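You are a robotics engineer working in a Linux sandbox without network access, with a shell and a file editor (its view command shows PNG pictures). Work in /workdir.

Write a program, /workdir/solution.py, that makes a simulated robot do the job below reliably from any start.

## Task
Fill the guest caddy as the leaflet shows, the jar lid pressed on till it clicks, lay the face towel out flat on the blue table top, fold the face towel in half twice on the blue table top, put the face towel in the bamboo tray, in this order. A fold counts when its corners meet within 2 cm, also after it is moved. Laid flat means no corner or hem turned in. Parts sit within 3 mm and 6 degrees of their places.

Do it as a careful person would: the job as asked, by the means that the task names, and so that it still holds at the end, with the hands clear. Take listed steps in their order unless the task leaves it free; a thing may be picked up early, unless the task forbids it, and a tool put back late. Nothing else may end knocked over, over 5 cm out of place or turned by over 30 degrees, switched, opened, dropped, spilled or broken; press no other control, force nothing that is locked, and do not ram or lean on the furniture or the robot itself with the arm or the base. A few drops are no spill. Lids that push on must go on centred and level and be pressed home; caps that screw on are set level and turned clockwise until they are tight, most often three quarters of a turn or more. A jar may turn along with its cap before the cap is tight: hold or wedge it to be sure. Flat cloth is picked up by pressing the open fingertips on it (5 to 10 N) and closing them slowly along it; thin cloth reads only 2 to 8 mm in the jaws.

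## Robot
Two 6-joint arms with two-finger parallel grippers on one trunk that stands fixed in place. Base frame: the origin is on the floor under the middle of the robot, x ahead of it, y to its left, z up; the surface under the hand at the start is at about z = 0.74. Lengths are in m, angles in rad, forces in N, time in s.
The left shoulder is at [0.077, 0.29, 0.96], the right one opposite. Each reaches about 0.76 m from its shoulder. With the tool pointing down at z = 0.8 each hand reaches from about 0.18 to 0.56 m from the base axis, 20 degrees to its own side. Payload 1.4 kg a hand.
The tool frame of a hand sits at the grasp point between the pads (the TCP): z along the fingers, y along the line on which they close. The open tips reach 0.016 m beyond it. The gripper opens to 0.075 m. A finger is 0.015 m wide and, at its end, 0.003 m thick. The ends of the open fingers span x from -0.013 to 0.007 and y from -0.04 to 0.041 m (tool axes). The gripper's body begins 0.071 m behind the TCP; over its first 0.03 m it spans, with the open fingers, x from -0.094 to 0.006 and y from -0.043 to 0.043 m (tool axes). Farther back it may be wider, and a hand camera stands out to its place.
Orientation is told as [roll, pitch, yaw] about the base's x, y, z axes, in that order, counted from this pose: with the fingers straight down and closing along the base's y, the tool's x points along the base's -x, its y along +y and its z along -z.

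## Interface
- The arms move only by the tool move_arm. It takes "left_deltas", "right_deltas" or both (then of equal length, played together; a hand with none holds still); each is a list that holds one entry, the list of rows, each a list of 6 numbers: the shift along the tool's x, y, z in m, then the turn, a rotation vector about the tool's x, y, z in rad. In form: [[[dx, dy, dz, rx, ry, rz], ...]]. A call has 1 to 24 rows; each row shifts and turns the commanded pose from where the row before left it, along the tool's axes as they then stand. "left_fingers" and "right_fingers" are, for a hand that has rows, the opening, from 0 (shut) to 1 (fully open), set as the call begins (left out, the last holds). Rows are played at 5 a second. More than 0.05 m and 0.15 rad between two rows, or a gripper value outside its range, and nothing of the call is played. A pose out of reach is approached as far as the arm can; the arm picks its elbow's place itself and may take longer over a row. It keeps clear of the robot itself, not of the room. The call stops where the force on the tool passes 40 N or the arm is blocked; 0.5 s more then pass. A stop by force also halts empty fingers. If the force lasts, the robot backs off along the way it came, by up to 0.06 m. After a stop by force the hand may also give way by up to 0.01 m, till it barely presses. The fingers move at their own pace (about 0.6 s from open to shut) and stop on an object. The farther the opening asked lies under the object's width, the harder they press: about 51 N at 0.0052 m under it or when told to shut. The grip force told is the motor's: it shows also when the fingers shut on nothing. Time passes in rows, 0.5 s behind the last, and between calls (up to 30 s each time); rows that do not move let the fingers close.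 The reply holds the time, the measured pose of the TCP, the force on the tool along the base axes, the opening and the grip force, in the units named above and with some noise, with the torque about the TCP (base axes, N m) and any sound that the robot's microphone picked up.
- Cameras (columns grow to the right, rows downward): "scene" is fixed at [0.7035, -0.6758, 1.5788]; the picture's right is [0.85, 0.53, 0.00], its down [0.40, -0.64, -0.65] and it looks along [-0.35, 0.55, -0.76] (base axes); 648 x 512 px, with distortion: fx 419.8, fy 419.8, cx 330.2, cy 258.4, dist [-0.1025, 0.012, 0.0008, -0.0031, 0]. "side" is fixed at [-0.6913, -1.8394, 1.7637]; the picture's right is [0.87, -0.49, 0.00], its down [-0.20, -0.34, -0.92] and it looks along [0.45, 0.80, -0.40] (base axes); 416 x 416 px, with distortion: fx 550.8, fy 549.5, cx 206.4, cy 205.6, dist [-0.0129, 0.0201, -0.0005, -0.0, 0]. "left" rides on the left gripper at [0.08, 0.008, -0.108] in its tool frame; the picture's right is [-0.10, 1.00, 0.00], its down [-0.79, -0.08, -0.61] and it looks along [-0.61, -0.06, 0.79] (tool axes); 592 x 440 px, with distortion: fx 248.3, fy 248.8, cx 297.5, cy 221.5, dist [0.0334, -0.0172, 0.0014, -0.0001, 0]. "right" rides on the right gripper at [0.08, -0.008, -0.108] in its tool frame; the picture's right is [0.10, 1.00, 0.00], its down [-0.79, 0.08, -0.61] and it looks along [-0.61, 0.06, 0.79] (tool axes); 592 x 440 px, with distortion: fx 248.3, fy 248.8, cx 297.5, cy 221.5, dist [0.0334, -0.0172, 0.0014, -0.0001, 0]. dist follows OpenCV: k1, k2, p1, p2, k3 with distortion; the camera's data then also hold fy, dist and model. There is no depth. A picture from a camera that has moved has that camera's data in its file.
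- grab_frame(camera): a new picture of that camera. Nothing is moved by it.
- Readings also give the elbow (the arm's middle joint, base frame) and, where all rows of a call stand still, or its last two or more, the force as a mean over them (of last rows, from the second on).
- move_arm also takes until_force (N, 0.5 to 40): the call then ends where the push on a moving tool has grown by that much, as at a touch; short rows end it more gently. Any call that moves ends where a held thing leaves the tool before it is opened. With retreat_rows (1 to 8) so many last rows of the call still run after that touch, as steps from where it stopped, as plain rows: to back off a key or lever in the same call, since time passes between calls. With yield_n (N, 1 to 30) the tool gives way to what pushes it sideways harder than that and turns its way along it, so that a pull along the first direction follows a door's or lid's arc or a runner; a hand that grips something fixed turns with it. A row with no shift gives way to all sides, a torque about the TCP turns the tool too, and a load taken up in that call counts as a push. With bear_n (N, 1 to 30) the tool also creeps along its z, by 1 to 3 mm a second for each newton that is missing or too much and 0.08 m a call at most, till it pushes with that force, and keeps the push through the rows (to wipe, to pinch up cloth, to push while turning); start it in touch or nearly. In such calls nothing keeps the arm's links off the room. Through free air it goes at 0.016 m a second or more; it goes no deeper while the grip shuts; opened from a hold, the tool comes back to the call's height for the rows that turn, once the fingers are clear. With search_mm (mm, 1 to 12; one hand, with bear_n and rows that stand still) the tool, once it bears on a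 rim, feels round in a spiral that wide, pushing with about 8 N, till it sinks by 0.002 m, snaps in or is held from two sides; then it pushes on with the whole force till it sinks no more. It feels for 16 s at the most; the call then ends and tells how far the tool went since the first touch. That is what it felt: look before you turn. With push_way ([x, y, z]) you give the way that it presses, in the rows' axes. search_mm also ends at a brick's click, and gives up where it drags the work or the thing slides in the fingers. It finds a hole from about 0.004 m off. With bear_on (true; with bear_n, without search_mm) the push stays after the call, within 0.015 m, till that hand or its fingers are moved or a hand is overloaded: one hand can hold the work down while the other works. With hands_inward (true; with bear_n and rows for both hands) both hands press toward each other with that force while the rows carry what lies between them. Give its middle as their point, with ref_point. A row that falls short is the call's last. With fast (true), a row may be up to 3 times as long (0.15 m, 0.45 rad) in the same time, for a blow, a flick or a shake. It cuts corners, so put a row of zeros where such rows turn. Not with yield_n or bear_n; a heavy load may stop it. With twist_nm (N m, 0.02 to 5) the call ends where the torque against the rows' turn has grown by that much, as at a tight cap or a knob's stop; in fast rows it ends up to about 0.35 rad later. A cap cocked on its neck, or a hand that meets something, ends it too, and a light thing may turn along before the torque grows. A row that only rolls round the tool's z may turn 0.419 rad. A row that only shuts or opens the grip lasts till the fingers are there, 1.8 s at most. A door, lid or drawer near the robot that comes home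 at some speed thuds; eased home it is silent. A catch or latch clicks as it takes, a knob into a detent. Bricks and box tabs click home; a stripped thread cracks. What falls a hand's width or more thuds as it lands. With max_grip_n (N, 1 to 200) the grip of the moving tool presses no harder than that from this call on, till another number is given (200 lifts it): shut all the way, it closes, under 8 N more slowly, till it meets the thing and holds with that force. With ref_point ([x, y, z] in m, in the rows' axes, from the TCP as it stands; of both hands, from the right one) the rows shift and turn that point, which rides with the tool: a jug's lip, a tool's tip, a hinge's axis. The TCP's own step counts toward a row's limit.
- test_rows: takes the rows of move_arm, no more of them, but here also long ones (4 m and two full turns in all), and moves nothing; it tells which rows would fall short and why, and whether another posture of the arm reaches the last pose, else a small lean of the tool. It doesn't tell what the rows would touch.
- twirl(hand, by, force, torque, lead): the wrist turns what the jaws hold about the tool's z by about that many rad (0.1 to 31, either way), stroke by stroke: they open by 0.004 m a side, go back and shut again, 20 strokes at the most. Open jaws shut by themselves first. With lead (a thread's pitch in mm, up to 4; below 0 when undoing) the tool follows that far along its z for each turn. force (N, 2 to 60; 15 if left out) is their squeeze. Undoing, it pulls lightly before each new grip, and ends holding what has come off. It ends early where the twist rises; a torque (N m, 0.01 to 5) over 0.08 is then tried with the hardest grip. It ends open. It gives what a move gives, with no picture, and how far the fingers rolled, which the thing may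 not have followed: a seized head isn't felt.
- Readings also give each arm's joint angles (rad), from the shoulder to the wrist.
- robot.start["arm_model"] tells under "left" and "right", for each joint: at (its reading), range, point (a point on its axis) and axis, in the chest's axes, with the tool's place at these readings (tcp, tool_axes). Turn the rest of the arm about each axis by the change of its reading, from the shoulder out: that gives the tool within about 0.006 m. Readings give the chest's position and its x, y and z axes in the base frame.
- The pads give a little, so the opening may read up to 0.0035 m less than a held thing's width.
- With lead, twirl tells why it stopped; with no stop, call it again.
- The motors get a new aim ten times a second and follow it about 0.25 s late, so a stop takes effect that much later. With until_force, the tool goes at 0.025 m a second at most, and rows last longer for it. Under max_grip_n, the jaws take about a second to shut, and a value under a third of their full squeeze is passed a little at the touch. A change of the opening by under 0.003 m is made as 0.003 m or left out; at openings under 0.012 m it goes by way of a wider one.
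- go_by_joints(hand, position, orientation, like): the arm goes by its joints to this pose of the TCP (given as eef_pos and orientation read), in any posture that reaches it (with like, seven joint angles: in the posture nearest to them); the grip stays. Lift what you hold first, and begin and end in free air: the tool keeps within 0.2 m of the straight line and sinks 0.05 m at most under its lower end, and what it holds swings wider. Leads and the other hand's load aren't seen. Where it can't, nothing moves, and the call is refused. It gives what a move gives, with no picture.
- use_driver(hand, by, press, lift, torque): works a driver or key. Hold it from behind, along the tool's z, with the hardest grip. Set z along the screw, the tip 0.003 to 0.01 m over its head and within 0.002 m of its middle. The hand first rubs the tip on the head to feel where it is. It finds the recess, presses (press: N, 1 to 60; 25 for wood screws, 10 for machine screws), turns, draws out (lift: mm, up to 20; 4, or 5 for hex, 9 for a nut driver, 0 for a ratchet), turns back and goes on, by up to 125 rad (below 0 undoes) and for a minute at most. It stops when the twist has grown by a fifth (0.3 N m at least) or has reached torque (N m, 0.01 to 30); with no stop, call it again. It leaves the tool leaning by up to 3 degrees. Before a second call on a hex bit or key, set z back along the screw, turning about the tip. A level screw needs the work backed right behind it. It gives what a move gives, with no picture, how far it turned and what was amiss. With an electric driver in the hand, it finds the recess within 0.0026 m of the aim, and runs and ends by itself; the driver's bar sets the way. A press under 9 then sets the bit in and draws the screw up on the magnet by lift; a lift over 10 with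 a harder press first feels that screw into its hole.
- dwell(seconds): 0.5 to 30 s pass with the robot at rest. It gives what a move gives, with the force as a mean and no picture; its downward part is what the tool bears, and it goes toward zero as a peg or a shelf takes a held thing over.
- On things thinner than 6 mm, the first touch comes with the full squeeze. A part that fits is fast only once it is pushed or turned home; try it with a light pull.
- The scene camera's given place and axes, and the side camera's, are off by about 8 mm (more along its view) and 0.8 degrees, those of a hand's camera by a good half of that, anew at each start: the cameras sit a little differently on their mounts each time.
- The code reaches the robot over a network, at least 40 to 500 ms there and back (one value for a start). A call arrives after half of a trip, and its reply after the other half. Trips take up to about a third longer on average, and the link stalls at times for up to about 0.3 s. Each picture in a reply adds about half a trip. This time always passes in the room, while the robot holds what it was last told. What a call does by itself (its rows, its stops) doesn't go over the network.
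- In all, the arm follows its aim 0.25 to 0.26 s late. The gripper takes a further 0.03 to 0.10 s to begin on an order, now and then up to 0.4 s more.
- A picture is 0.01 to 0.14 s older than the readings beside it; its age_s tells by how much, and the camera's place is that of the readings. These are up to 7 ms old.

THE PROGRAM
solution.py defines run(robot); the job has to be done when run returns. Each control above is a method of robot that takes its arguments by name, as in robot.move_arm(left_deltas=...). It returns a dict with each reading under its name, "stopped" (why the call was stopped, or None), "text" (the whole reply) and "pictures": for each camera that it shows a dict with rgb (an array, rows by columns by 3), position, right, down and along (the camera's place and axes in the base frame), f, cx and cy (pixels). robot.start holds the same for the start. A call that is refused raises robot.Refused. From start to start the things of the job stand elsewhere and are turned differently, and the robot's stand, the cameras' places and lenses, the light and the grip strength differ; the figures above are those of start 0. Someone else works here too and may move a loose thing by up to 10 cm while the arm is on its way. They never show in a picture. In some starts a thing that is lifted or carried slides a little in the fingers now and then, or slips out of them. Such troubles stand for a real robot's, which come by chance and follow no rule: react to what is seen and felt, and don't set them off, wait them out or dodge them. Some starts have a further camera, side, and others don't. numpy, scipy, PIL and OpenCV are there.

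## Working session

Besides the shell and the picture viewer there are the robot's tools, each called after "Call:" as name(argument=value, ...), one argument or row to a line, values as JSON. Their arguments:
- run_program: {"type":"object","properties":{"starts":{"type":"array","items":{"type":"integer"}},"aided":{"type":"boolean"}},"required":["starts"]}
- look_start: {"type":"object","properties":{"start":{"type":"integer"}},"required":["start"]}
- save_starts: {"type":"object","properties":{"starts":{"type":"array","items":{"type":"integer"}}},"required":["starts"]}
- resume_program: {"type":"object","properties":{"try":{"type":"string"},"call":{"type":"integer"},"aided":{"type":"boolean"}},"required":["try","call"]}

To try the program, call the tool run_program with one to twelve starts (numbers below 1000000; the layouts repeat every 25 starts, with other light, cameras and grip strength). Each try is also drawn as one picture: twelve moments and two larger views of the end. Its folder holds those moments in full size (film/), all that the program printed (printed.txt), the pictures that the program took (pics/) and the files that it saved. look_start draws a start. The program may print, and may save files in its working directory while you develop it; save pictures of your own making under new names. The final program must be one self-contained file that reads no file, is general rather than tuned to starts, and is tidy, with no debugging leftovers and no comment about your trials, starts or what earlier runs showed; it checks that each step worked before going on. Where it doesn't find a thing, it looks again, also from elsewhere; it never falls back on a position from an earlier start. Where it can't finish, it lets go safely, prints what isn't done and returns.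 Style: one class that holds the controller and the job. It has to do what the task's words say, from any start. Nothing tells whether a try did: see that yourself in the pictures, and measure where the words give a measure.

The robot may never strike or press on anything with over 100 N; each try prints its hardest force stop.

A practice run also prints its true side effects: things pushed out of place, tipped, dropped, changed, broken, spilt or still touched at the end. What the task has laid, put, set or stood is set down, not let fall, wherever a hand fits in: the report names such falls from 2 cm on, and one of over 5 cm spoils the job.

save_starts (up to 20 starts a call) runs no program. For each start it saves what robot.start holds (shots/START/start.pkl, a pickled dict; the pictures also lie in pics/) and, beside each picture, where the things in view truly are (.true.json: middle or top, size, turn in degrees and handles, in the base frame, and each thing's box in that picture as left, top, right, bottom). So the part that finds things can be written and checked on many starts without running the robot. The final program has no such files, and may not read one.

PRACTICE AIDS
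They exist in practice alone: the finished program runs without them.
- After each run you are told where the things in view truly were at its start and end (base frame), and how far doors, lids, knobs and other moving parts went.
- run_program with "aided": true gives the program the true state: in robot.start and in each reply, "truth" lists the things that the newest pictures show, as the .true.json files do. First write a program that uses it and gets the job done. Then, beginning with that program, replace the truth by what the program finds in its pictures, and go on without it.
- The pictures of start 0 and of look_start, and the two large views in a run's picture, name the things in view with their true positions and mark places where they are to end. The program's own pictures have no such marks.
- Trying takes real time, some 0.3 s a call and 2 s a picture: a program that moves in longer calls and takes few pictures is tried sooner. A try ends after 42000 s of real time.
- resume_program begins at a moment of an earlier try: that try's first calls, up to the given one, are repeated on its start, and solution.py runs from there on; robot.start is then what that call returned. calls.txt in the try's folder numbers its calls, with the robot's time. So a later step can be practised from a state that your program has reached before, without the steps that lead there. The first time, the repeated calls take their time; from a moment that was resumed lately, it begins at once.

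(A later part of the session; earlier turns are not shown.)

```bash
cd /workdir && cat src/30_vision.py src/35_cloth.py src/37_body.py
```

```text
# ---------------------------------------------------------------------------- pictures

def make_view(picture):
    """A picture with its lens and its camera's place; axes holds right, down and along as rows."""
    axes = np.array([picture["right"], picture["down"], picture["along"]], float)
    matrix = np.array([[picture["f"], 0.0, picture["cx"]],
                       [0.0, picture.get("fy", picture["f"]), picture["cy"]], [0.0, 0.0, 1.0]])
    return Record(rgb=np.asarray(picture["rgb"], np.float32), matrix=matrix,
                  dist=np.array(picture.get("dist", np.zeros(5)), float),
                  place=np.array(picture["position"], float), axes=rot(rotvec(axes)), masks={})


def project(view, points):
    local = (points - view.place) @ view.axes.T
    depth = np.maximum(local[..., 2], 1e-3)
    x, y = local[..., 0] / depth, local[..., 1] / depth
    k1, k2, p1, p2, k3 = view.dist
    r2 = np.minimum(x * x + y * y, 2.6)
    radial = 1 + r2 * (k1 + r2 * (k2 + r2 * k3))
    xy = np.stack([x * radial + 2 * p1 * x * y + p2 * (r2 + 2 * x * x),
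                   y * radial + 2 * p2 * x * y + p1 * (r2 + 2 * y * y)], -1)
    return np.clip(xy, -8, 8) * np.diag(view.matrix)[:2] + view.matrix[:2, 2]


def on_plane(view, pixels, z):
    """Where the rays through the pixels meet the level z."""
    xy = cv2.undistortPoints(np.array(pixels, float).reshape(-1, 1, 2), view.matrix, view.dist)
    rays = np.column_stack([xy[:, 0], np.ones(len(xy))]) @ view.axes
    return view.place + rays * ((z - view.place[2]) / np.minimum(rays[:, 2:], -1e-3))


def sample(image, pixels, outside=0.0):
    """The image at the given places, an array of shape (n, 2) or (n, m, 2)."""
    pixels = np.asarray(pixels, np.float32)
    grid = pixels.reshape(len(pixels), -1, 2)
    values = cv2.remap(image, grid[..., 0], grid[..., 1], cv2.INTER_LINEAR,
                       borderMode=cv2.BORDER_CONSTANT, borderValue=(outside,) * 3)
    return values.reshape(pixels.shape[:-1] + image.shape[2:])


def in_picture(view, pixels, border=3):
    size = np.array(view.rgb.shape[1::-1])
    return ((pixels >= border) & (pixels < size - border)).all(-1)


def table_colour(view):
    """The colour of the table top in this picture, or None where too little of it shows."""
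    grid = np.mgrid[0.3:0.6:0.006, -0.45:0.5:0.006].reshape(2, -1).T
    pixels = project(view, np.column_stack([grid, np.full(len(grid), TABLE)]))
    pixels = pixels[in_picture(view, pixels)]
    if len(pixels) < 300:
        return None
    colours = sample(cv2.blur(view.rgb, (3, 3)), pixels) + 4
    chroma = np.log(colours[:, [0, 2]] / colours[:, [1]])
    bluish = (chroma[:, 1] - chroma[:, 0] > -0.08) & (chroma[:, 0] > -0.35) \
        & (chroma[:, 0] < 0.12) & (chroma[:, 1] < 0.25) & (colours[:, 1] > 75)
    if bluish.sum() < max(250, 0.3 * len(pixels)):
        return None
    middle = np.median(chroma[bluish], 0)
    return np.median(colours[bluish & (norm(chroma - middle) < 0.06)], 0)


def balance(view, table):
    """Gives the view its colours as counted from the table's, and marks what is dark grey."""
    logs = np.log((cv2.GaussianBlur(view.rgb, (0, 0), 0.9) + 4) / table.astype(np.float32))
    view.red, view.blue = logs[..., 0] - logs[..., 1], logs[..., 2] - logs[..., 1]
    view.light = logs[..., 1]
    grey = (np.abs(view.red - 0.1) < 0.2) & (np.abs(view.blue + 0.12) < 0.22)
    dark = (grey & (view.light < -0.75)).astype(np.uint8)
    view.dark = cv2.morphologyEx(dark, cv2.MORPH_OPEN, np.ones((3, 3), np.uint8))


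def colour_mask(view, colours):
    """How well each pixel agrees with one of the colours, from 0 to 1."""
    for colour in colours:
        if colour not in view.masks:
            red, blue, red_spread, blue_spread = COLOURS[colour]
            redder = view.red - red
            if colour in ("wood", "towel"):
                redder[(view.rgb[..., 0] > 248) & (redder < 0)] = 0.0
            far = (redder / red_spread) ** 2 + ((view.blue - blue) / blue_spread) ** 2
            view.masks[colour] = ((1 - view.dark) / (1 + far ** 3)).astype(np.float32)
    return np.maximum.reduce([view.masks[colour] for colour in colours])


def draw_bodies(canvas, view, bodies, p, axes, corner=(0, 0)):
    for body in bodies:
        hull = cv2.convexHull((project(view, body @ axes.T + p) - corner).astype(np.float32))
        cv2.fillConvexPoly(canvas, np.round(hull * 8).astype(np.int32), 1, shift=3)


def hidden_by(view, things, grow=3):
    """Mask of the hand and of the things, each given as (name, place, axes)."""
    canvas = view.own.copy()
    for name, p, axes in things:
        draw_bodies(canvas, view, SHAPES[name].bodies, p, axes)
    return cv2.dilate(canvas, np.ones((2 * grow + 1,) * 2, np.uint8))


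def overlap(view, name, mask, hidden, p, axes):
    """How well the thing at this pose covers the mask (1 at best), and how much of it shows."""
    pixels = project(view, np.vstack(SHAPES[name].bodies) @ axes.T + p)
    low, high = np.floor(pixels.min(0)).astype(int) - 6, np.ceil(pixels.max(0)).astype(int) + 7
    first, last = np.maximum(low, 0), np.minimum(high, mask.shape[::-1])
    if (last - first < 8).any():
        return -1.0, 0.0
    canvas = np.zeros((last - first)[::-1], np.uint8)
    draw_bodies(canvas, view, SHAPES[name].bodies, p, axes, first)
    window = np.s_[first[1]:last[1], first[0]:last[0]]
    free = 1 - hidden[window]
    inside = (canvas & free).astype(bool)
    around = (cv2.dilate(canvas, np.ones((9, 9), np.uint8)) & free).astype(bool) & ~inside
    area = cv2.contourArea(cv2.convexHull(pixels.astype(np.float32)))
    shown = inside.sum() / max(area, canvas.sum(), 1.0)
    if shown < 0.3 or around.sum() < 10:
        return -1.0, shown
    return float(mask[window][inside].mean() - mask[window][around].mean()), shown


def locate(view, name, seeds, hidden, z=TABLE):
    """The upright pose near one of the seeds (x, y, yaw) at which the thing fits best."""
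    mask = colour_mask(view, SHAPES[name].colours)
    lever = SHAPES[name].size[:2].max()
    moves = np.diag([1.0, 1.0, 1.0 / lever])[:3 if SHAPES[name].period else 2]

    def score(pose):
        value, shown = overlap(view, name, mask, hidden, at(pose, z), yawed(pose[2]))
        return value - 0.3 * max(0.0, 0.8 - shown)

    def climb(value, pose, steps):
        for step in steps:
            for _ in range(8):
                tries = [pose + sign * step * move for move in moves for sign in (1, -1)]
                values = [score(other) for other in tries]
                if max(values) <= value:
                    break
                value, pose = max(values), tries[int(np.argmax(values))]
        return value, pose

    found = sorted(((score(seed), seed) for seed in np.array(seeds, float)), key=lambda f: -f[0])
    found = [climb(*f, (0.012, 0.006)) for f in found[:4] if f[0] > -0.9]
    if not found:
        return None
    value, pose = climb(*max(found, key=lambda f: f[0]), (0.003, 0.0015))
    return Record(p=at(pose, z), axes=yawed(pose[2]), score=value)


def blob_seeds(view, name, hidden, allowed):
    """Poses worth trying for a thing: the thick spots of its colour at allowed places."""
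    model = SHAPES[name]
    mask = (colour_mask(view, model.colours[:1]) > 0.5) & (hidden == 0)
    mask = cv2.morphologyEx(mask.astype(np.uint8), cv2.MORPH_OPEN, np.ones((3, 3), np.uint8))
    count, _, stats, middles = cv2.connectedComponentsWithStats(mask)
    pixels = [middles[i] for i in range(1, count) if stats[i, cv2.CC_STAT_AREA] > 25]
    depth = cv2.distanceTransform(mask, cv2.DIST_L2, 3)
    peaks = np.argwhere((depth > 3) & (depth >= cv2.dilate(depth, np.ones((13, 13)))))[:, ::-1]
    pixels += list(peaks[np.unique(peaks // 8, axis=0, return_index=True)[1]])
    if not pixels:
        return []
    yaws = np.arange(0.0, min(model.period, np.pi), np.pi / 8) if model.period else [0.0]
    places = on_plane(view, pixels, TABLE + model.size[2] / 2)
    return [(x, y, yaw) for x, y, _ in places if allowed(x, y) for yaw in yaws]


def outline(view, name, p, axes):
    """Points on the thing's outline in this view, with the outward way at each in the picture."""
    bodies = [body @ axes.T + p for body in SHAPES[name].bodies]
    flats = [project(view, body).astype(np.float32) for body in bodies]
    orders = [cv2.convexHull(flat, returnPoints=False).ravel() for flat in flats]
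    step = max(0.002, 2.5 * norm(p - view.place) / view.matrix[0, 0])
    points, normals = [], []
    for body, order in zip(bodies, orders):
        where, ways = resampled(body[order], step)
        pixels = project(view, where)
        keep = np.ones(len(where), bool)
        for flat, other in zip(flats, orders):
            if other is not order:
                keep &= [cv2.pointPolygonTest(flat[other], tuple(u), True) < -2 for u in pixels]
        points.append(where[keep])
        normals.append(-turned_left(unit(project(view, where + 1e-4 * ways) - pixels))[keep])
    return np.vstack(points), np.vstack(normals)


def bright_edges(view, name, p, axes):
    """Like outline, for the thing's inner edges; of a recess only the walls that face the view."""
    points, ways = SHAPES[name].edges @ axes.T + p, SHAPES[name].ways @ axes.T
    outward = np.cross(ways, axes[:, 2])
    sight = view.place - points
    facing = (sight * outward).sum(1) > 0.15 * (sight @ axes[:, 2])
    rim = SHAPES[name].edges[:, 2] > SHAPES[name].size[2] - 1e-4
    points, ways = points[facing | rim], ways[facing | rim]
    return points, turned_left(unit(project(view, points + 1e-4 * ways) - project(view, points)))


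def find_edges(view, pixels, normals, span, mask, hidden):
    """How far along each normal the edge lies, and a weight for it.

    With a mask the edge is where that colour ends; without, where the brightness drops.
    """
    steps = np.arange(-span - 3, span + 3.01, 0.5)
    line = pixels[:, None] + steps[:, None] * normals[:, None]
    aside = turned_left(normals)[:, None]
    colours = sum(sample(view.rgb, line + shift * aside) for shift in (-1, 0, 1)) / 3
    drop = (colours[:, 4:-8] + colours[:, 5:-7] - colours[:, 7:-5] - colours[:, 8:-4]) / 2
    if mask is None:
        strength = (drop[..., 0] - 0.3 * drop[..., 2]) / 25
    else:
        share = sample(mask, line)
        ending = np.clip(share[:, :-12] - 0.8 * share[:, 12:], 0, 1)
        strength = ending * norm(drop) / 30 if span <= 3 else share[:, 3:-9] - share[:, 9:-3]
    steps = steps[6:-6]
    best = np.argmax((strength * (1 - 0.3 * (steps / span) ** 2))[:, 1:-1], 1) + 1
    a, b, c = (strength[np.arange(len(best)), best + i] for i in (-1, 0, 1))
    offsets = steps[best] + 0.5 * np.clip(0.5 * (a - c) / np.minimum(a - 2 * b + c, -1e-9), -1, 1)
    found = pixels + offsets[:, None] * normals
    shown = in_picture(view, found) & (sample(hidden, found, 1) == 0)
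    return offsets, np.clip(1.5 * b - 0.15, 0, 1) * shown, shown


def fit_edges(view, edges_at, p, axes, spread, spans, hidden, start=None):
    """Turns and shifts a thing till its edges lie on the picture's.

    edges_at(p, axes, span) lists (points, normals, mask).  spread is the covariance of the turn
    about p and the shift, as known before; start is a nearer pose to begin from.
    """
    prior = np.linalg.inv(spread)
    twist = np.zeros(6) if start is None else \
        np.concatenate([rotvec(start.axes @ axes.T), start.p - p])
    for span in spans:
        here, turned = p + twist[3:], rot(twist[:3]) @ axes
        groups = []
        for points, normals, mask in edges_at(here, turned, span):
            if len(points):
                pixels = project(view, points)
                moved = [np.cross(e, points - here) for e in np.eye(3)] + list(np.eye(3))
                slope = np.column_stack([
                    ((project(view, points + 1e-5 * m) - pixels) * normals).sum(1) / 1e-5
                    for m in moved])
                groups.append((slope, *find_edges(view, pixels, normals, span, mask, hidden)))
        slope, offsets, weights, shown = (np.concatenate(g) for g in zip(*groups))
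        step, noise = np.zeros(6), 0.8 + 0.35 * (span - 2)
        for scale in (1.0, 0.6, 0.4, 0.3, 0.3):
            trust = weights / (1 + ((offsets - slope @ step) / (scale * span)) ** 2) ** 2
            information = prior + slope.T @ (slope * trust[:, None]) / noise ** 2
            step = np.linalg.solve(information,
                                   slope.T @ (trust * offsets) / noise ** 2 - prior @ twist)
        twist = twist + step
    agree = (weights > 0.2) & (np.abs(offsets - slope @ step) < 0.8)
    return Record(p=p + twist[3:], axes=rot(twist[:3]) @ axes, twist=twist,
                  spread=np.linalg.inv(information), count=int(agree.sum()),
                  share=agree.sum() / max(shown.sum(), 1))


def fit_thing(view, name, p, axes, spread, hidden, start=None, spans=(7, 4, 3, 2, 2)):
    mask = colour_mask(view, SHAPES[name].colours)

    def edges_at(here, turned, span):
        if len(SHAPES[name].edges) and span <= 3:
            return [(*bright_edges(view, name, here, turned), None)]
        return [(*outline(view, name, here, turned), mask)]

    return fit_edges(view, edges_at, p, axes, spread, spans, hidden, start)


def fit_fingers(view, tcp, axes, spread):
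    """The pose of the open hand as its own camera sees it."""
    mask = cv2.GaussianBlur(view.dark.astype(np.float32), (0, 0), 0.7)
    fingers = [resampled(line, 0.0012, closed=False)
               for line in (FINGER_LINE, FINGER_LINE[::-1] * [1, -1, 1])]
    where, ways = (np.vstack(part) for part in zip(*fingers))

    def edges_at(here, turned, span):
        points = where @ turned.T + here
        along = project(view, points + 1e-4 * ways @ turned.T) - project(view, points)
        return [(points, turned_left(unit(along)), mask)]

    return fit_edges(view, edges_at, tcp, axes, spread, (22, 14, 8, 4, 3, 2, 2),
                     np.zeros_like(view.dark))


# ---------------------------------------------------------------------------- cloth

TOWEL = 0.30            # length of a hem
CLOTH = TABLE + 0.004   # level of a single layer
PLAN = np.moveaxis(np.mgrid[0.08:0.9:0.001, -0.7:0.5:0.001], 0, -1)


def plan_map(views, images, z):
    """The views' images laid on the level z and blended, and where any view shows that level."""
    coarse = np.dstack([PLAN[2::5, 2::5], np.full_like(PLAN[2::5, 2::5, 0], z)])
    total, weight = np.zeros((2,) + PLAN.shape[:2], np.float32)
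    for view, image in zip(views, images):
        pixels, far = (cv2.resize(values.astype(np.float32), PLAN.shape[1::-1])
                       for values in (project(view, coarse), norm(coarse - view.place)))
        shown = 1 - cv2.dilate(view.own, np.ones((7, 7), np.uint8)).astype(np.float32)
        shown[:2] = shown[-2:] = shown[:, :2] = shown[:, -2:] = 0.0
        trust = sample(shown, pixels) / far ** 8
        total += trust * sample(image.astype(np.float32), pixels)
        weight += trust
    return total / np.maximum(weight, 1e-6), weight > 0


def straight_edge(before, after):
    """The ends of the longest straight line at which one map gives way to the other along x."""
    change = cv2.blur(np.roll(before, 5, 0) * np.roll(after, -5, 0), (3, 5))[:, ::4]
    points = PLAN[:, ::4][(change > 0.4) & (change == maximum_filter1d(change, 15, 0))]
    best = points[:0]
    for yaw in np.arange(-0.6, 0.6, 0.01):
        across = points @ yawed(yaw)[:2, 0]
        counts, limits = np.histogram(across, np.arange(-0.3, 1.2, 0.004))
        mine = points[np.abs(across - limits[np.argmax(counts[1:] + counts[:-1]) + 1]) < 0.005]
        best = max(best, mine, key=len)
    if len(best) < 25:
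        return None
    middle, way = line_through(best[np.argsort(best[:, 1])])
    return middle + np.percentile((best - middle) @ way, [2, 98])[:, None] * way


def cloth_outline(views, z=CLOTH):
    """The towel's outline on the table, anticlockwise and a point a millimetre, or None.

    seen tells for each point whether the views show what lies beyond it.
    """
    images = [np.clip(-view.blue / 0.9, 0, 1)
              * (cv2.dilate(colour_mask(view, ["towel"]), np.ones((5, 5), np.uint8)) > 0.5)
              for view in views]
    share, known = plan_map(views, images, z)
    mask = cv2.GaussianBlur(share, (0, 0), 1.0) > 0.5
    mask = cv2.morphologyEx(mask.astype(np.uint8), cv2.MORPH_OPEN, np.ones((3, 3), np.uint8))
    contours = cv2.findContours(mask, cv2.RETR_EXTERNAL, cv2.CHAIN_APPROX_NONE)[0]
    contour = max(contours, key=cv2.contourArea, default=None)
    if contour is None or cv2.contourArea(contour) < 1500:
        return None
    points = PLAN[0, 0] + 0.001 * gaussian_filter1d(contour[:, 0, ::-1].astype(float), 1.5, axis=0,
                                                    mode="wrap")
    area = cv2.contourArea(points.astype(np.float32), oriented=True)
    points = resampled(points if area > 0 else points[::-1], 0.001)[0]
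    known = cv2.erode(known.astype(np.uint8), np.ones((9, 9), np.uint8))
    i, j = np.round((points - PLAN[0, 0]) / 0.001).astype(int).T
    return Record(points=points, seen=known[i, j] > 0, area=abs(area), middle=points.mean(0))


def line_through(points):
    """A point on the line that fits the points best, and its way from the first to the last."""
    middle = points.mean(0)
    way = np.linalg.svd(points - middle, full_matrices=False)[2][0]
    return middle, way * np.sign(way @ (points[-1] - points[0]))


def crossing(line, other):
    (p, way), (q, other_way) = line, other
    normal = turned_left(other_way)
    return p + way * ((q - p) @ normal) / (way @ normal)


def bends(cloth, arm=18):
    """How far the outline turns to the left at each point, judged over arm millimetres."""
    ahead = np.roll(cloth.points, -arm, 0) - cloth.points
    behind = cloth.points - np.roll(cloth.points, arm, 0)
    return np.arctan2((turned_left(behind) * ahead).sum(1), (behind * ahead).sum(1))


def cloth_corners(cloth):
    """The outline's sharp corners in their order, each with the way that leads into the cloth."""
    turn, corners = bends(cloth), []
    for i in np.flatnonzero((turn > 0.7) & (turn == maximum_filter1d(turn, 31, mode="wrap"))):
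        around = np.arange(i - 30, i + 31) % len(turn)
        if cloth.seen[around[18:-18]].all():
            points = cloth.points[around]
            inward = unit(unit(points[0] - points[30]) + unit(points[-1] - points[30]))
            corners.append(Record(index=i, xy=points[30], inward=inward, turn=turn[i]))
    return corners


def hems(cloth):
    """Pairs of corners that may be the ends of a hem, the likeliest first."""
    corners, turn, found = cloth_corners(cloth), bends(cloth), []
    for a, b in permutations(corners, 2):
        between = np.arange(a.index, a.index + (b.index - a.index) % len(turn)) % len(turn)
        inner = turn[between[20:-20]]
        if abs(0.001 * len(between) - TOWEL) < 0.07:
            doubt = (abs(0.001 * len(between) - TOWEL + 0.005) / 0.025
                     + 2 * max(0.0, inner.max() - 0.6) + 3 * max(0.0, -inner.min() - 0.3)
                     + sum(2 * max(0.0, 1.25 - end.turn) for end in (a, b)))
            found.append(Record(ends=(a, b), doubt=doubt))
    return sorted(found, key=lambda hem: hem.doubt)


def quadrangle(cloth):
    """The four straight sides that fit the outline: their corners in order, and for each corner
    how far the cloth stays away from it; misfit is how far the outline strays from the sides."""
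    points = cloth.points
    corners = cv2.boxPoints(cv2.minAreaRect((points * 1000).astype(np.float32))) / 1000.0
    corners = corners[np.argsort([heading(corner - cloth.middle) for corner in corners])]
    for _ in range(3):
        ways = np.roll(corners, -1, 0) - corners
        along = ((points[:, None] - corners) * ways).sum(-1) / norm(ways) ** 2
        off = np.abs(((points[:, None] - corners) * turned_left(unit(ways))).sum(-1))
        sides = []
        for i in range(4):
            mine = (off.argmin(1) == i) & (np.abs(along[:, i] - 0.5) < 0.42) & cloth.seen
            if mine.sum() < 30:
                return None
            sides.append(line_through(points[mine]))
        corners = np.array([crossing(sides[i - 1], sides[i]) for i in range(4)])
    return Record(corners=corners, sides=norm(np.roll(corners, -1, 0) - corners),
                  missing=norm(points[:, None] - corners).min(0),
                  misfit=off.min(1)[cloth.seen].max())


# ---------------------------------------------------------------------------- keeping clear

TIP = np.array([0.001, 0.0, 0.016])   # middle of the fingers' ends, in the tool frame
PAD = np.array([-0.002, 0.0, 0.016])  # where the pads take a part, at their ends


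def block(x, y, z, step=0.018):
    """Points all over a box, given by its ranges."""
    lines = [np.linspace(low, high, int((high - low) / step) + 2) for low, high in (x, y, z)]
    return np.array(list(product(*lines)))


HAND_BODY = np.vstack([
    block((-0.094, 0.007), (-0.046, 0.046), (-0.1, -0.06)),
    block((-0.076, -0.012), (-0.032, 0.032), (-0.22, -0.1), 0.03),
    block((-0.022, 0.022), (-0.03, 0.03), (-0.025, 0.0), 0.015) @ rot([0.0, 0.66, 0.0])
    + [0.08, 0.0, -0.108],
    block((0.0, 0.055), (-0.012, 0.012), (-0.145, -0.115))])
# Cuts through a finger: z, how far its front stands out along -x, and its thickness.
FINGER_CUTS = [(0.016, 0.006, 0.003), (0.008, 0.014, 0.0045), (-0.004, 0.026, 0.007),
               (-0.014, 0.037, 0.011), (-0.024, 0.048, 0.015), (-0.035, 0.062, 0.025),
               (-0.045, 0.075, 0.035), (-0.06, 0.094, 0.035)]
FINGER = np.vstack([block((-front, 0.008), (0.0, thick), (z, z), 0.01)
                    for z, front, thick in FINGER_CUTS])


def hand_points(p, axes, opening):
    finger = FINGER + [0.0, opening / 2, 0.0]
    return np.vstack([HAND_BODY, finger, finger * [1, -1, 1]]) @ axes.T + p


def hand_mask(view, opening):
    """Where the view's own hand hides the room."""
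    canvas, level = np.zeros_like(view.dark), FINGER[:, 2]
    pieces = [FINGER[(level <= low[0]) & (level >= high[0])] + [0.0, opening / 2, 0.0]
              for low, high in zip(FINGER_CUTS, FINGER_CUTS[1:])]
    draw_bodies(canvas, view, pieces + [piece * [1, -1, 1] for piece in pieces]
                + [block((-0.094, 0.007), (-0.075, 0.075), (-0.1, -0.06), 0.2)],
                view.tcp, view.tool)
    thick = cv2.morphologyEx(view.dark, cv2.MORPH_OPEN, np.ones((25, 25), np.uint8))
    thick[:len(thick) // 2] = 0
    return (cv2.dilate(canvas, np.ones((13, 13), np.uint8)) & view.dark
            | cv2.erode(canvas, np.ones((9, 9), np.uint8)) | thick)


def solid(p, axes, size, corner=0.0):
    """A box with rounded upright edges; p is the middle of its foot, size as for a shape."""
    return Record(middle=p + axes[:, 2] * size[2] / 2, axes=axes, corner=corner,
                  half=np.array([size[0] - corner, size[1] - corner, size[2] / 2]))


def solid_of(name, thing):
    size = SHAPES[name].size
    return solid(thing.p, thing.axes, size, 0.0 if SHAPES[name].period else size[0])


def gaps(points, solids):
    """The least distance from the points to each of the solids; below zero inside it."""
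    least = []
    for box in solids:
        out = np.abs((points - box.middle) @ box.axes) - box.half
        aside = norm(np.maximum(out[:, :2], 0)) + np.minimum(out[:, :2].max(1), 0) - box.corner
        out = np.column_stack([aside, out[:, 2]])
        least.append((norm(np.maximum(out, 0)) + np.minimum(out.max(1), 0)).min())
    return np.array(least)


def own_gap(arm, q):
    """The gap between a hand and its own upper arm and shoulder."""
    p, axes, joints, _ = forward(arm, q)
    upper = resampled(np.vstack([joints[0] - 0.05 * UP, joints[:3]]), 0.02, closed=False)[0]
    return cdist(HAND_BODY @ axes.T + p, upper).min() - 0.04


def arms_gap(arms, angles, opening):
    """The gap between the two arms at these joint angles."""
    balls = []
    for hand in HANDS:
        p, axes, joints, _ = forward(arms[hand], angles[hand])
        links, points = resampled(joints[1:], 0.025, closed=False)[0], hand_points(p, axes, opening)
        balls.append((np.vstack([links, points]),
                      np.repeat([0.05, 0.008], [len(links), len(points)])))
    (left, left_radii), (right, right_radii) = balls
    return (cdist(left, right) - left_radii[:, None] - right_radii).min()


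STAND = solid(np.array([0.0, 0.0, 0.77]), np.eye(3), (0.156, 0.46, 0.097))
TRUNK = solid(np.array([0.0, 0.0, 0.81]), np.eye(3), (0.06, 0.06, 0.8))


def leaflet_solid(ends):
    """The leaflet, which leans back from a lower edge of which this much was seen."""
    length, way = norm(ends[1] - ends[0]), unit(ends[1] - ends[0])
    axes = yawed(heading(way) - np.pi / 2) @ rot([0.0, 0.63, 0.0])
    return solid(at(ends.mean(0), TABLE) + 0.03 * axes[:, 0], axes,
                 (0.03, max(length / 2, 0.42 - length / 2) + 0.005, 0.33))


def tip_at(xy, z, axes):
    """The pose that puts the fingers' ends at a place."""
    return at(xy, z) - axes @ TIP, axes


def raised(pose, height):
    return pose[0] + height * UP, pose[1]
```

```bash
cd /workdir && cat src/50_core.py src/55_move.py src/57_plan.py
```

```text
# ---------------------------------------------------------------------------- the controller

# What the filter holds.  For each arm: the lasting and the passing errors of its joint readings,
# the turn and shift of its camera on the mount, and the shift of the whole arm.  Then x, y and
# yaw of the caddy and of the tray.
LASTING = {"left": np.arange(0, 6), "right": np.arange(21, 27)}
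PASSING = {"left": np.arange(6, 12), "right": np.arange(27, 33)}
MOUNT = {"left": np.arange(12, 18), "right": np.arange(33, 39)}
SHIFT = {"left": np.arange(18, 21), "right": np.arange(39, 42)}
LANDMARK = {"caddy": np.arange(42, 45), "tray": np.arange(45, 48)}
PASSING_SPREAD = np.array([0.0015, 0.002, 0.002, 0.002, 0.002, 0.003])

STIFFNESS = np.array([80.0, 80.0, 80.0, 40.0, 10.0, 10.0])   # of the joints, N m per rad
LAG = np.array([0.005, 0.012, 0.008, 0.008, 0.006, 0.006])   # of a joint behind its aim, rad

# Where the hands look from at first: x, y, yaw and pitch.
LOOKOUTS = {
    "left": [(0.38, 0.26, 0.0, 0.25), (0.37, 0.42, 1.2, 0.0), (0.36, 0.2, -1.1, 0.0),
             (0.27, 0.44, 0.1, 0.0)],
    "right": [(0.29, -0.36, 0.0, 0.05), (0.39, -0.42, -0.9, 0.0), (0.38, -0.34, 0.9, 0.0),
              (0.39, -0.08, 0.8, 0.25)]}
PITCHES = (0.0, 0.15, 0.3, 0.45, 0.6, 0.7, -0.2, -0.4)


class GuestCaddyJob:
    """The robot's controller, and the job in terms of it."""

    def __init__(self, robot):
        self.robot, self.reading = robot, robot.start
        chest = np.array(robot.start["chest position"])
        self.arms = {hand: chain(robot.start["arm_model"][hand], chest) for hand in HANDS}
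        self.aims = {hand: self.angles(hand) for hand in HANDS}
        self.adrift = set()
        self.last_seen = dict(self.aims)
        self.mean, self.spread = np.zeros(48), np.zeros((48, 48))
        self.cameras, self.table = {}, {}
        for hand in HANDS:
            self.reset(LASTING[hand], [0.02, 0.02, 0.025, 0.05, 0.05, 0.05])
            self.reset(SHIFT[hand], [0.003] * 3)
            # The readings put the TCP within millimetres, so the two errors largely cancel there.
            tcp, _, *joints = forward(self.arms[hand], self.aims[hand])
            tie = np.eye(len(self.mean))
            tie[np.ix_(SHIFT[hand], LASTING[hand])] = -jacobian(tcp, *joints)[3:]
            self.spread = tie @ self.spread @ tie.T
            self.reset(PASSING[hand], PASSING_SPREAD)
            self.reset(MOUNT[hand], [0.008] * 3 + [0.005] * 3)
            view = make_view(robot.start["pictures"][hand])
            p, axes = self.read_pose(hand)
            self.cameras[hand] = ((view.place - p) @ axes, view.axes @ axes)
            self.table[hand] = np.array([130.0, 145.0, 160.0])
        self.fingers_seen = set()
        self.things = {}
        self.held = {}
        self.fixed = [STAND, TRUNK]
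        self.table_front = self.leaflet = self.heap = None

    # ------------------------------------------------------------------------ where the arms are

    def read_pose(self, hand):
        turn = Rotation.from_euler("xyz", self.reading[hand + "_orientation"])
        return np.array(self.reading[hand + "_eef_pos"]), turn.as_matrix() @ DOWN

    def angles(self, hand, pose=None):
        """The joint angles that go with a pose as it is read, by default the present one."""
        arm = self.arms[hand]
        near = np.array(self.reading[hand + "_joint angles"])[arm.used]
        return inverse(arm, *(pose or self.read_pose(hand)), near, margin=-0.1)[0]

    def true_arm(self, hand):
        """The chain that turns the angles read into the true pose."""
        arm, shift = self.arms[hand], self.mean[SHIFT[hand]]
        zero = arm.zero - self.mean[LASTING[hand]] - self.mean[PASSING[hand]]
        return Record(**{**vars(arm), "zero": zero, "points": arm.points + shift,
                         "tcp": arm.tcp + shift})

    def pose(self, hand):
        """The TCP and the tool's axes as they truly are."""
        return forward(self.true_arm(hand), self.angles(hand))[:2]

    def reset(self, entries, spread, mean=0.0):
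        self.spread[entries, :] = self.spread[:, entries] = 0.0
        self.spread[entries, entries] = np.square(spread)
        self.mean[entries] = mean

    def learn(self, slope, before, fit):
        """Takes a fit into the filter; before is the covariance that the fit began with."""
        gain = self.spread @ slope.T @ np.linalg.inv(before)
        self.mean += gain @ fit.twist
        self.spread -= gain @ (before - fit.spread) @ gain.T
        self.spread = (self.spread + self.spread.T) / 2
        for name, entries in LANDMARK.items():
            if name in self.things:
                x, y, yaw = self.mean[entries]
                self.things[name] = Record(p=np.array([x, y, TABLE]), axes=yawed(yaw))

    def place_camera(self, view):
        """Gives a hand's view the place that its camera truly had, as far as that is known."""
        view.tcp, view.tool, *view.joints = forward(self.true_arm(view.hand), view.angles)
        (place, axes), mount = self.cameras[view.hand], self.mean[MOUNT[view.hand]]
        view.place = view.tcp + view.tool @ (place + mount[3:])
        view.axes = axes @ rot(mount[:3]).T @ view.tool.T

    def view_slope(self, view, p, rides=False):
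        """How the filter's entries turn and shift a thing at p in the view."""
        slope, hand = np.zeros((6, len(self.mean))), view.hand
        slope[:3, MOUNT[hand][:3]] = slope[3:, MOUNT[hand][3:]] = -view.tool
        slope[3:, MOUNT[hand][:3]] = skew(p - view.place) @ view.tool
        if not rides:
            slope[:, LASTING[hand]] = slope[:, PASSING[hand]] = -jacobian(p, *view.joints)
            slope[3:, SHIFT[hand]] = -np.eye(3)
        return slope

    # ------------------------------------------------------------------------ looking

    def look(self, hand):
        """A new picture from a hand, with all that it tells of the arm's errors taken in."""
        view = make_view(self.robot.grab_frame(camera=hand)["pictures"][hand])
        place, axes = self.cameras[hand]
        tool = view.axes.T @ axes
        view.hand, view.angles = hand, self.angles(hand, (view.place - tool @ place, tool))
        kept = np.exp(-np.abs(view.angles - self.last_seen[hand]).max() / 0.3)
        entries = PASSING[hand]
        self.mean[entries] *= kept
        self.spread[entries, :] *= kept
        self.spread[:, entries] *= kept
        self.spread[entries, entries] += (1.05 - kept ** 2) * PASSING_SPREAD ** 2
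        self.last_seen[hand] = view.angles
        self.place_camera(view)
        colour = table_colour(view)
        self.table[hand] = self.table[hand] if colour is None else colour
        balance(view, self.table[hand])
        if hand not in self.fingers_seen and self.reading[hand + "_opening"] > 0.074:
            self.see_fingers(view)
        view.own = hand_mask(view, self.reading[hand + "_opening"])
        view.landmarks = [name for name in LANDMARK if self.see_landmark(view, name)]
        return view

    def see_fingers(self, view):
        slope = self.view_slope(view, view.tcp, rides=True)
        before = slope @ self.spread @ slope.T + np.diag([0.004] * 3 + [0.0005] * 3) ** 2
        fit = fit_fingers(view, view.tcp, view.tool, before)
        if fit.share > 0.8:
            self.learn(slope, before, fit)
            self.place_camera(view)
            self.fingers_seen.add(view.hand)

    def covered(self, view, *but):
        """Mask of what hides other things in the view: the robot and the parts."""
        things = [(name, thing.p, thing.axes) for name, thing in self.things.items()
                  if name in SEATS and name not in but and name not in self.held]
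        for name, grip in self.held.items():
            if name not in but and grip.hand == view.hand:
                things.append((name, view.tcp + view.tool @ grip.p, view.tool @ grip.axes))
        return hidden_by(view, things)

    def see_landmark(self, view, name):
        """Fits the caddy or the tray where it is known to be; failing that, wherever it shows."""
        hidden, entries = self.covered(view), LANDMARK[name]
        mask = colour_mask(view, SHAPES[name].colours)
        if name in self.things:
            thing = self.things[name]
            if overlap(view, name, mask, hidden, thing.p, thing.axes)[1] < 0.3:
                return False
            self.spread[entries, entries] += np.square([0.0002, 0.0002, 0.001])
            found = locate(view, name, [self.mean[entries]], hidden)
            if found and self.fit_landmark(view, name, hidden, found):
                return True
        found = locate(view, name, blob_seeds(view, name, hidden, on_table), hidden)
        if found is None or found.score < 0.45:
            return False
        saved = self.mean.copy(), self.spread.copy(), dict(self.things)
        yaw = wrap(heading(found.axes[:, 0]), min(SHAPES[name].period, np.pi))
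        for half_turn in (0.0, np.pi)[:1 + (name == "caddy")]:
            found.axes = yawed(yaw + half_turn)
            self.reset(entries, [0.1, 0.1, 0.3], [*found.p[:2], yaw + half_turn])
            self.things[name] = found
            if self.fit_landmark(view, name, hidden, found, least=130):
                return True
        self.mean, self.spread, self.things = saved
        return False

    def fit_landmark(self, view, name, hidden, start, least=50):
        thing = self.things[name]
        slope = self.view_slope(view, thing.p)
        slope[[3, 4, 2], LANDMARK[name]] = 1.0
        before = slope @ self.spread @ slope.T + np.diag([0.001] * 3 + [0.0002] * 3) ** 2
        fit = fit_thing(view, name, thing.p, thing.axes, before, hidden, start)
        surprise = fit.twist @ np.linalg.solve(before, fit.twist)
        if fit.share < 0.6 or fit.count < least or surprise > 60:
            return False
        self.learn(slope, before, fit)
        self.place_camera(view)
        return True

    # ------------------------------------------------------------------------ moving

    def play(self, aims, fingers=None, **options):
        """Takes the hands' aims through lists of joint angles, one row each; tells of a stop."""
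        aims = {hand: np.array([self.aims[hand], *angles]) for hand, angles in aims.items()}
        while True:
            rows = {hand: self.rows(hand, angles) for hand, angles in aims.items()}
            long = np.any([(norm(r[:, :3]) > 0.048) | (norm(r[:, 3:]) > 0.145)
                           for r in rows.values()], 0)
            if not long.any():
                break
            i = np.flatnonzero(long)
            aims = {hand: np.insert(q, i + 1, (q[i] + q[i + 1]) / 2, 0) for hand, q in aims.items()}
        for hand, opening in (fingers or {}).items():
            options[hand + "_fingers"] = float(np.clip(opening / OPENING, 0.0, 1.0))
        for first in range(0, len(long), 24):
            for hand in aims:
                options[hand + "_deltas"] = [rows[hand][first:first + 24].tolist()]
            self.reading = self.robot.move_arm(**options)
            stop = self.reading["stopped"] or next(
                (key for key in self.reading if "out of reach" in key), None)
            for hand in aims:
                self.aims[hand] = aims[hand][:first + 25][-1]
                if stop or "bear_n" in options:
                    self.aims[hand] = self.angles(hand)
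                    self.adrift.add(hand)
            if stop:
                break
        return stop

    def rows(self, hand, angles):
        poses = [forward(self.arms[hand], q)[:2] for q in angles]
        return np.array([[*(p2 - p1) @ axes1, *rotvec(axes1.T @ axes2)]
                         for (p1, axes1), (p2, axes2) in zip(poses, poses[1:])])

    def force(self, hand):
        return np.array(self.reading.get(hand + "_mean force", self.reading[hand + "_wrist_force"]))

    def route(self, hand, poses, counts):
        """Joint angles along even arcs round the shoulder through true poses, in so many steps."""
        arm, angles = self.true_arm(hand), [self.angles(hand)]
        for (p, axes), count in zip(poses, counts):
            begin, (end, miss) = angles[-1], reach(arm, p, axes, 0.02)
            if miss > 0.004:
                raise Trouble(f"the {hand} hand cannot reach {np.round(p, 3)}")
            here, there = (forward(arm, q)[0] - arm.points[0] for q in (begin, end))
            swing = wrap(heading(there) - heading(here))
            for share in np.arange(1, count + 1) / count:
                q = begin + share * (end - begin)
                offset = yawed(share * swing) @ (here + share * (there @ yawed(swing) - here))
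                angles.append(inverse(arm, arm.points[0] + offset, forward(arm, q)[1], q, 0.02)[0])
        return np.array(angles)

    def routes(self, paths, step):
        """Routes of equal length for hands that move together."""
        counts = []
        for hand, poses in paths.items():
            stops = [self.pose(hand), *poses]
            counts.append([max(1.0, norm(p2 - p1) / step, norm(rotvec(axes2 @ axes1.T)) / 0.12)
                           for (p1, axes1), (p2, axes2) in zip(stops, stops[1:])])
        counts = np.ceil(np.max(counts, 0) - 1e-3).astype(int)
        return {hand: self.route(hand, poses, counts) for hand, poses in paths.items()}

    def move(self, paths, step=0.035, press=0.0, rest=0, **options):
        """Moves hands through their lists of true poses, ahead of the joints' friction.

        With press they then push down with that force; rest adds rows that stand still.
        """
        routes, aims = self.routes(paths, step), {}
        for hand, angles in routes.items():
            lag, aims[hand] = np.clip(self.aims[hand] - angles[0], -LAG, LAG), []
            for before, q in zip(angles, angles[1:]):
                lag = np.clip(lag + 4 * (q - before), -LAG, LAG)
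                aims[hand].append(q + lag)
            if press:
                push = self.give(hand, angles[-1], -press * UP)
                aims[hand] += [aims[hand][-1] + push * share for share in (0.34, 0.67, 1.0)]
            aims[hand] += aims[hand][-1:] * rest
        stop = self.play(aims, **options)
        if not stop and not press and "bear_n" not in options:
            # After a stop the robot's aim is only roughly known; a free move shows where it is.
            for hand in self.adrift & set(paths):
                self.aims[hand] = self.aims[hand] + self.angles(hand) - routes[hand][-1]
            self.adrift -= set(paths)
        return stop

    def give(self, hand, q, force):
        """How far the aim has to lie beyond the joints for the tool to push with a force."""
        tcp, _, *joints = forward(self.arms[hand], q)
        return force @ jacobian(tcp, *joints)[3:] / STIFFNESS

    def settle(self, hand, pose, within=0.001, tries=3):
        """Nudges a free hand till its readings put it at the pose."""
        for _ in range(tries):
            p, axes = self.pose(hand)
            if norm((pose[0] - p) * [1, 1, 0.5]) < within and norm(rotvec(pose[1] @ axes.T)) < 0.02:
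                break
            q = self.angles(hand)
            wanted = inverse(self.true_arm(hand), *pose, q)[0]
            self.play({hand: [self.aims[hand] + wanted - q]})

    def go(self, hand, *poses, opening=None, **options):
        fingers = None if opening is None else {hand: opening}
        return self.move({hand: poses}, fingers=fingers, **options)

    def grip(self, openings, rows=3, **options):
        """Opens or shuts fingers while the hands stand still."""
        return self.play({hand: [self.aims[hand]] * rows for hand in openings}, openings, **options)

    # ------------------------------------------------------------------------ choosing poses

    def solids(self, *but):
        return self.fixed + [solid_of(name, thing) for name, thing in self.things.items()
                             if name not in but and name not in self.held]

    def reaches(self, hand, *poses):
        """Whether the arm takes these poses with something to spare."""
        arm = self.true_arm(hand)
        for p, axes in poses:
            q, miss = reach(arm, p + 0.012 * unit(p - arm.points[1]), axes, 0.08)
            if miss > 5e-4 or own_gap(arm, q) < 0.015:
                return False
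        return True

    def room(self, hand, pose, opening, rise, solids):
        """The gap that a hand keeps on its way down to a pose; -1 where it cannot get there."""
        least = min(gaps(hand_points(*raised(pose, height), opening), solids).min()
                    for height in (0.0, rise / 2, rise))
        return least if least > 0 and self.reaches(hand, pose, raised(pose, rise)) else -1.0

    def apart(self, poses, opening=OPENING):
        arms = {hand: self.true_arm(hand) for hand in HANDS}
        return arms_gap(arms, {hand: reach(arms[hand], *poses[hand])[0] for hand in HANDS}, opening)

    def bearing(self, hand, p):
        return heading(at(p, 0.0) - self.arms[hand].points[0])

    def lifted(self, hand, pose, level):
        """The pose raised to a level, and drawn in or out as far as the arm needs for that."""
        p, axes = pose
        inward = unit(at(self.arms[hand].points[0] - p, 0.0))
        for pull in sorted(np.arange(-0.08, 0.2, 0.02), key=abs):
            high = at(p, max(p[2], level)) + pull * inward, axes
            if self.reaches(hand, high):
                return high
        return pose

    def leeway(self, paths, opening):
        """By how much moving hands keep farther from things than they should; below 0 if not."""
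        routes = self.routes(paths, 0.02)
        arms = {hand: self.true_arm(hand) for hand in HANDS}
        angles, solids, table = {hand: self.angles(hand) for hand in HANDS}, self.solids(), []
        solids += [self.heap] if self.heap else []
        for stage in zip(*routes.values()):
            angles.update(zip(routes, stage))
            row = [[arms_gap(arms, angles, opening)]]
            for hand in routes:
                p, axes, joints, _ = forward(arms[hand], angles[hand])
                points = [hand_points(p, axes, opening)] + [
                    (np.vstack(SHAPES[name].bodies) @ grip.axes.T + grip.p) @ axes.T + p
                    for name, grip in self.held.items() if grip.hand == hand]
                row += [[own_gap(arms[hand], angles[hand])], gaps(np.vstack(points), solids),
                        gaps(joints[3:], solids) - 0.04]
            table.append(np.concatenate(row))
        wanted = np.minimum(0.02, np.minimum(table[0], table[-1]) - 0.004)
        return (np.array(table) - wanted).min()

    def travel(self, goals, opening=None, **options):
        """Takes hands to their poses by the lowest way that is clear."""
        ways = []
        for level in (0.0, 0.86, 0.9, 0.95, 1.0):
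            paths = {hand: [self.lifted(hand, pose, level) for pose in (self.pose(hand), goal)]
                     * (level > 0) + [goal] for hand, goal in goals.items()}
            ways.append((self.leeway(paths, opening or self.reading[[*goals][0] + "_opening"]), paths))
            if ways[-1][0] >= 0:
                break
        leeway, paths = max(ways, key=lambda way: way[0])
        if leeway < -0.012:
            raise Trouble("no clear way for the " + " and ".join(goals) + " hand")
        fingers = None if opening is None else dict.fromkeys(goals, opening)
        stop = self.move(paths, fingers=fingers, **options)
        if stop:
            raise Trouble(stop)

    def vantage(self, hand, points, yaws=(0.0, 0.4, -0.4, 0.8, -0.8, 1.2, -1.2), least=0.2):
        """A pose near and steep from which the hand's camera shows the points above its fingers."""
        points = np.atleast_2d(points)
        place, camera = self.cameras[hand]
        options = product(np.arange(least, 0.56, 0.025), (0.0, 0.12, 0.25, 0.4, 0.55), yaws)
        for far, pitch, yaw in sorted(options, key=lambda o: o[0] + 0.2 * o[1] + 0.04 * abs(o[2])):
            axes = tool_axes(yaw, pitch)
            eye = points.mean(0) - far * axes @ unit(np.array([-0.33, 0.0, 1.0]))
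            local = (points - eye) @ axes @ camera.T
            x, y = (local[:, :2] / local[:, 2:]).T
            pose = eye - axes @ place, axes
            if (np.abs(x).max() < 1.05 and y.min() > -0.84 and y.max() < -0.13
                    and pose[0][2] > SAFE
                    and self.room(hand, pose, OPENING, 0.0, self.solids()) > 0.025):
                return pose
        return None

    def rest_pose(self, hand):
        return np.array([0.29, SIDE[hand] * 0.42, 0.99]), tool_axes(SIDE[hand] * 0.3, 0.05)

    def park(self, *hands):
        """Takes empty hands out to their own sides."""
        goals = {hand: self.rest_pose(hand) for hand in hands
                 if norm(self.pose(hand)[0] - self.rest_pose(hand)[0]) > 0.03}
        if goals:
            self.travel(goals, OPENING)
```

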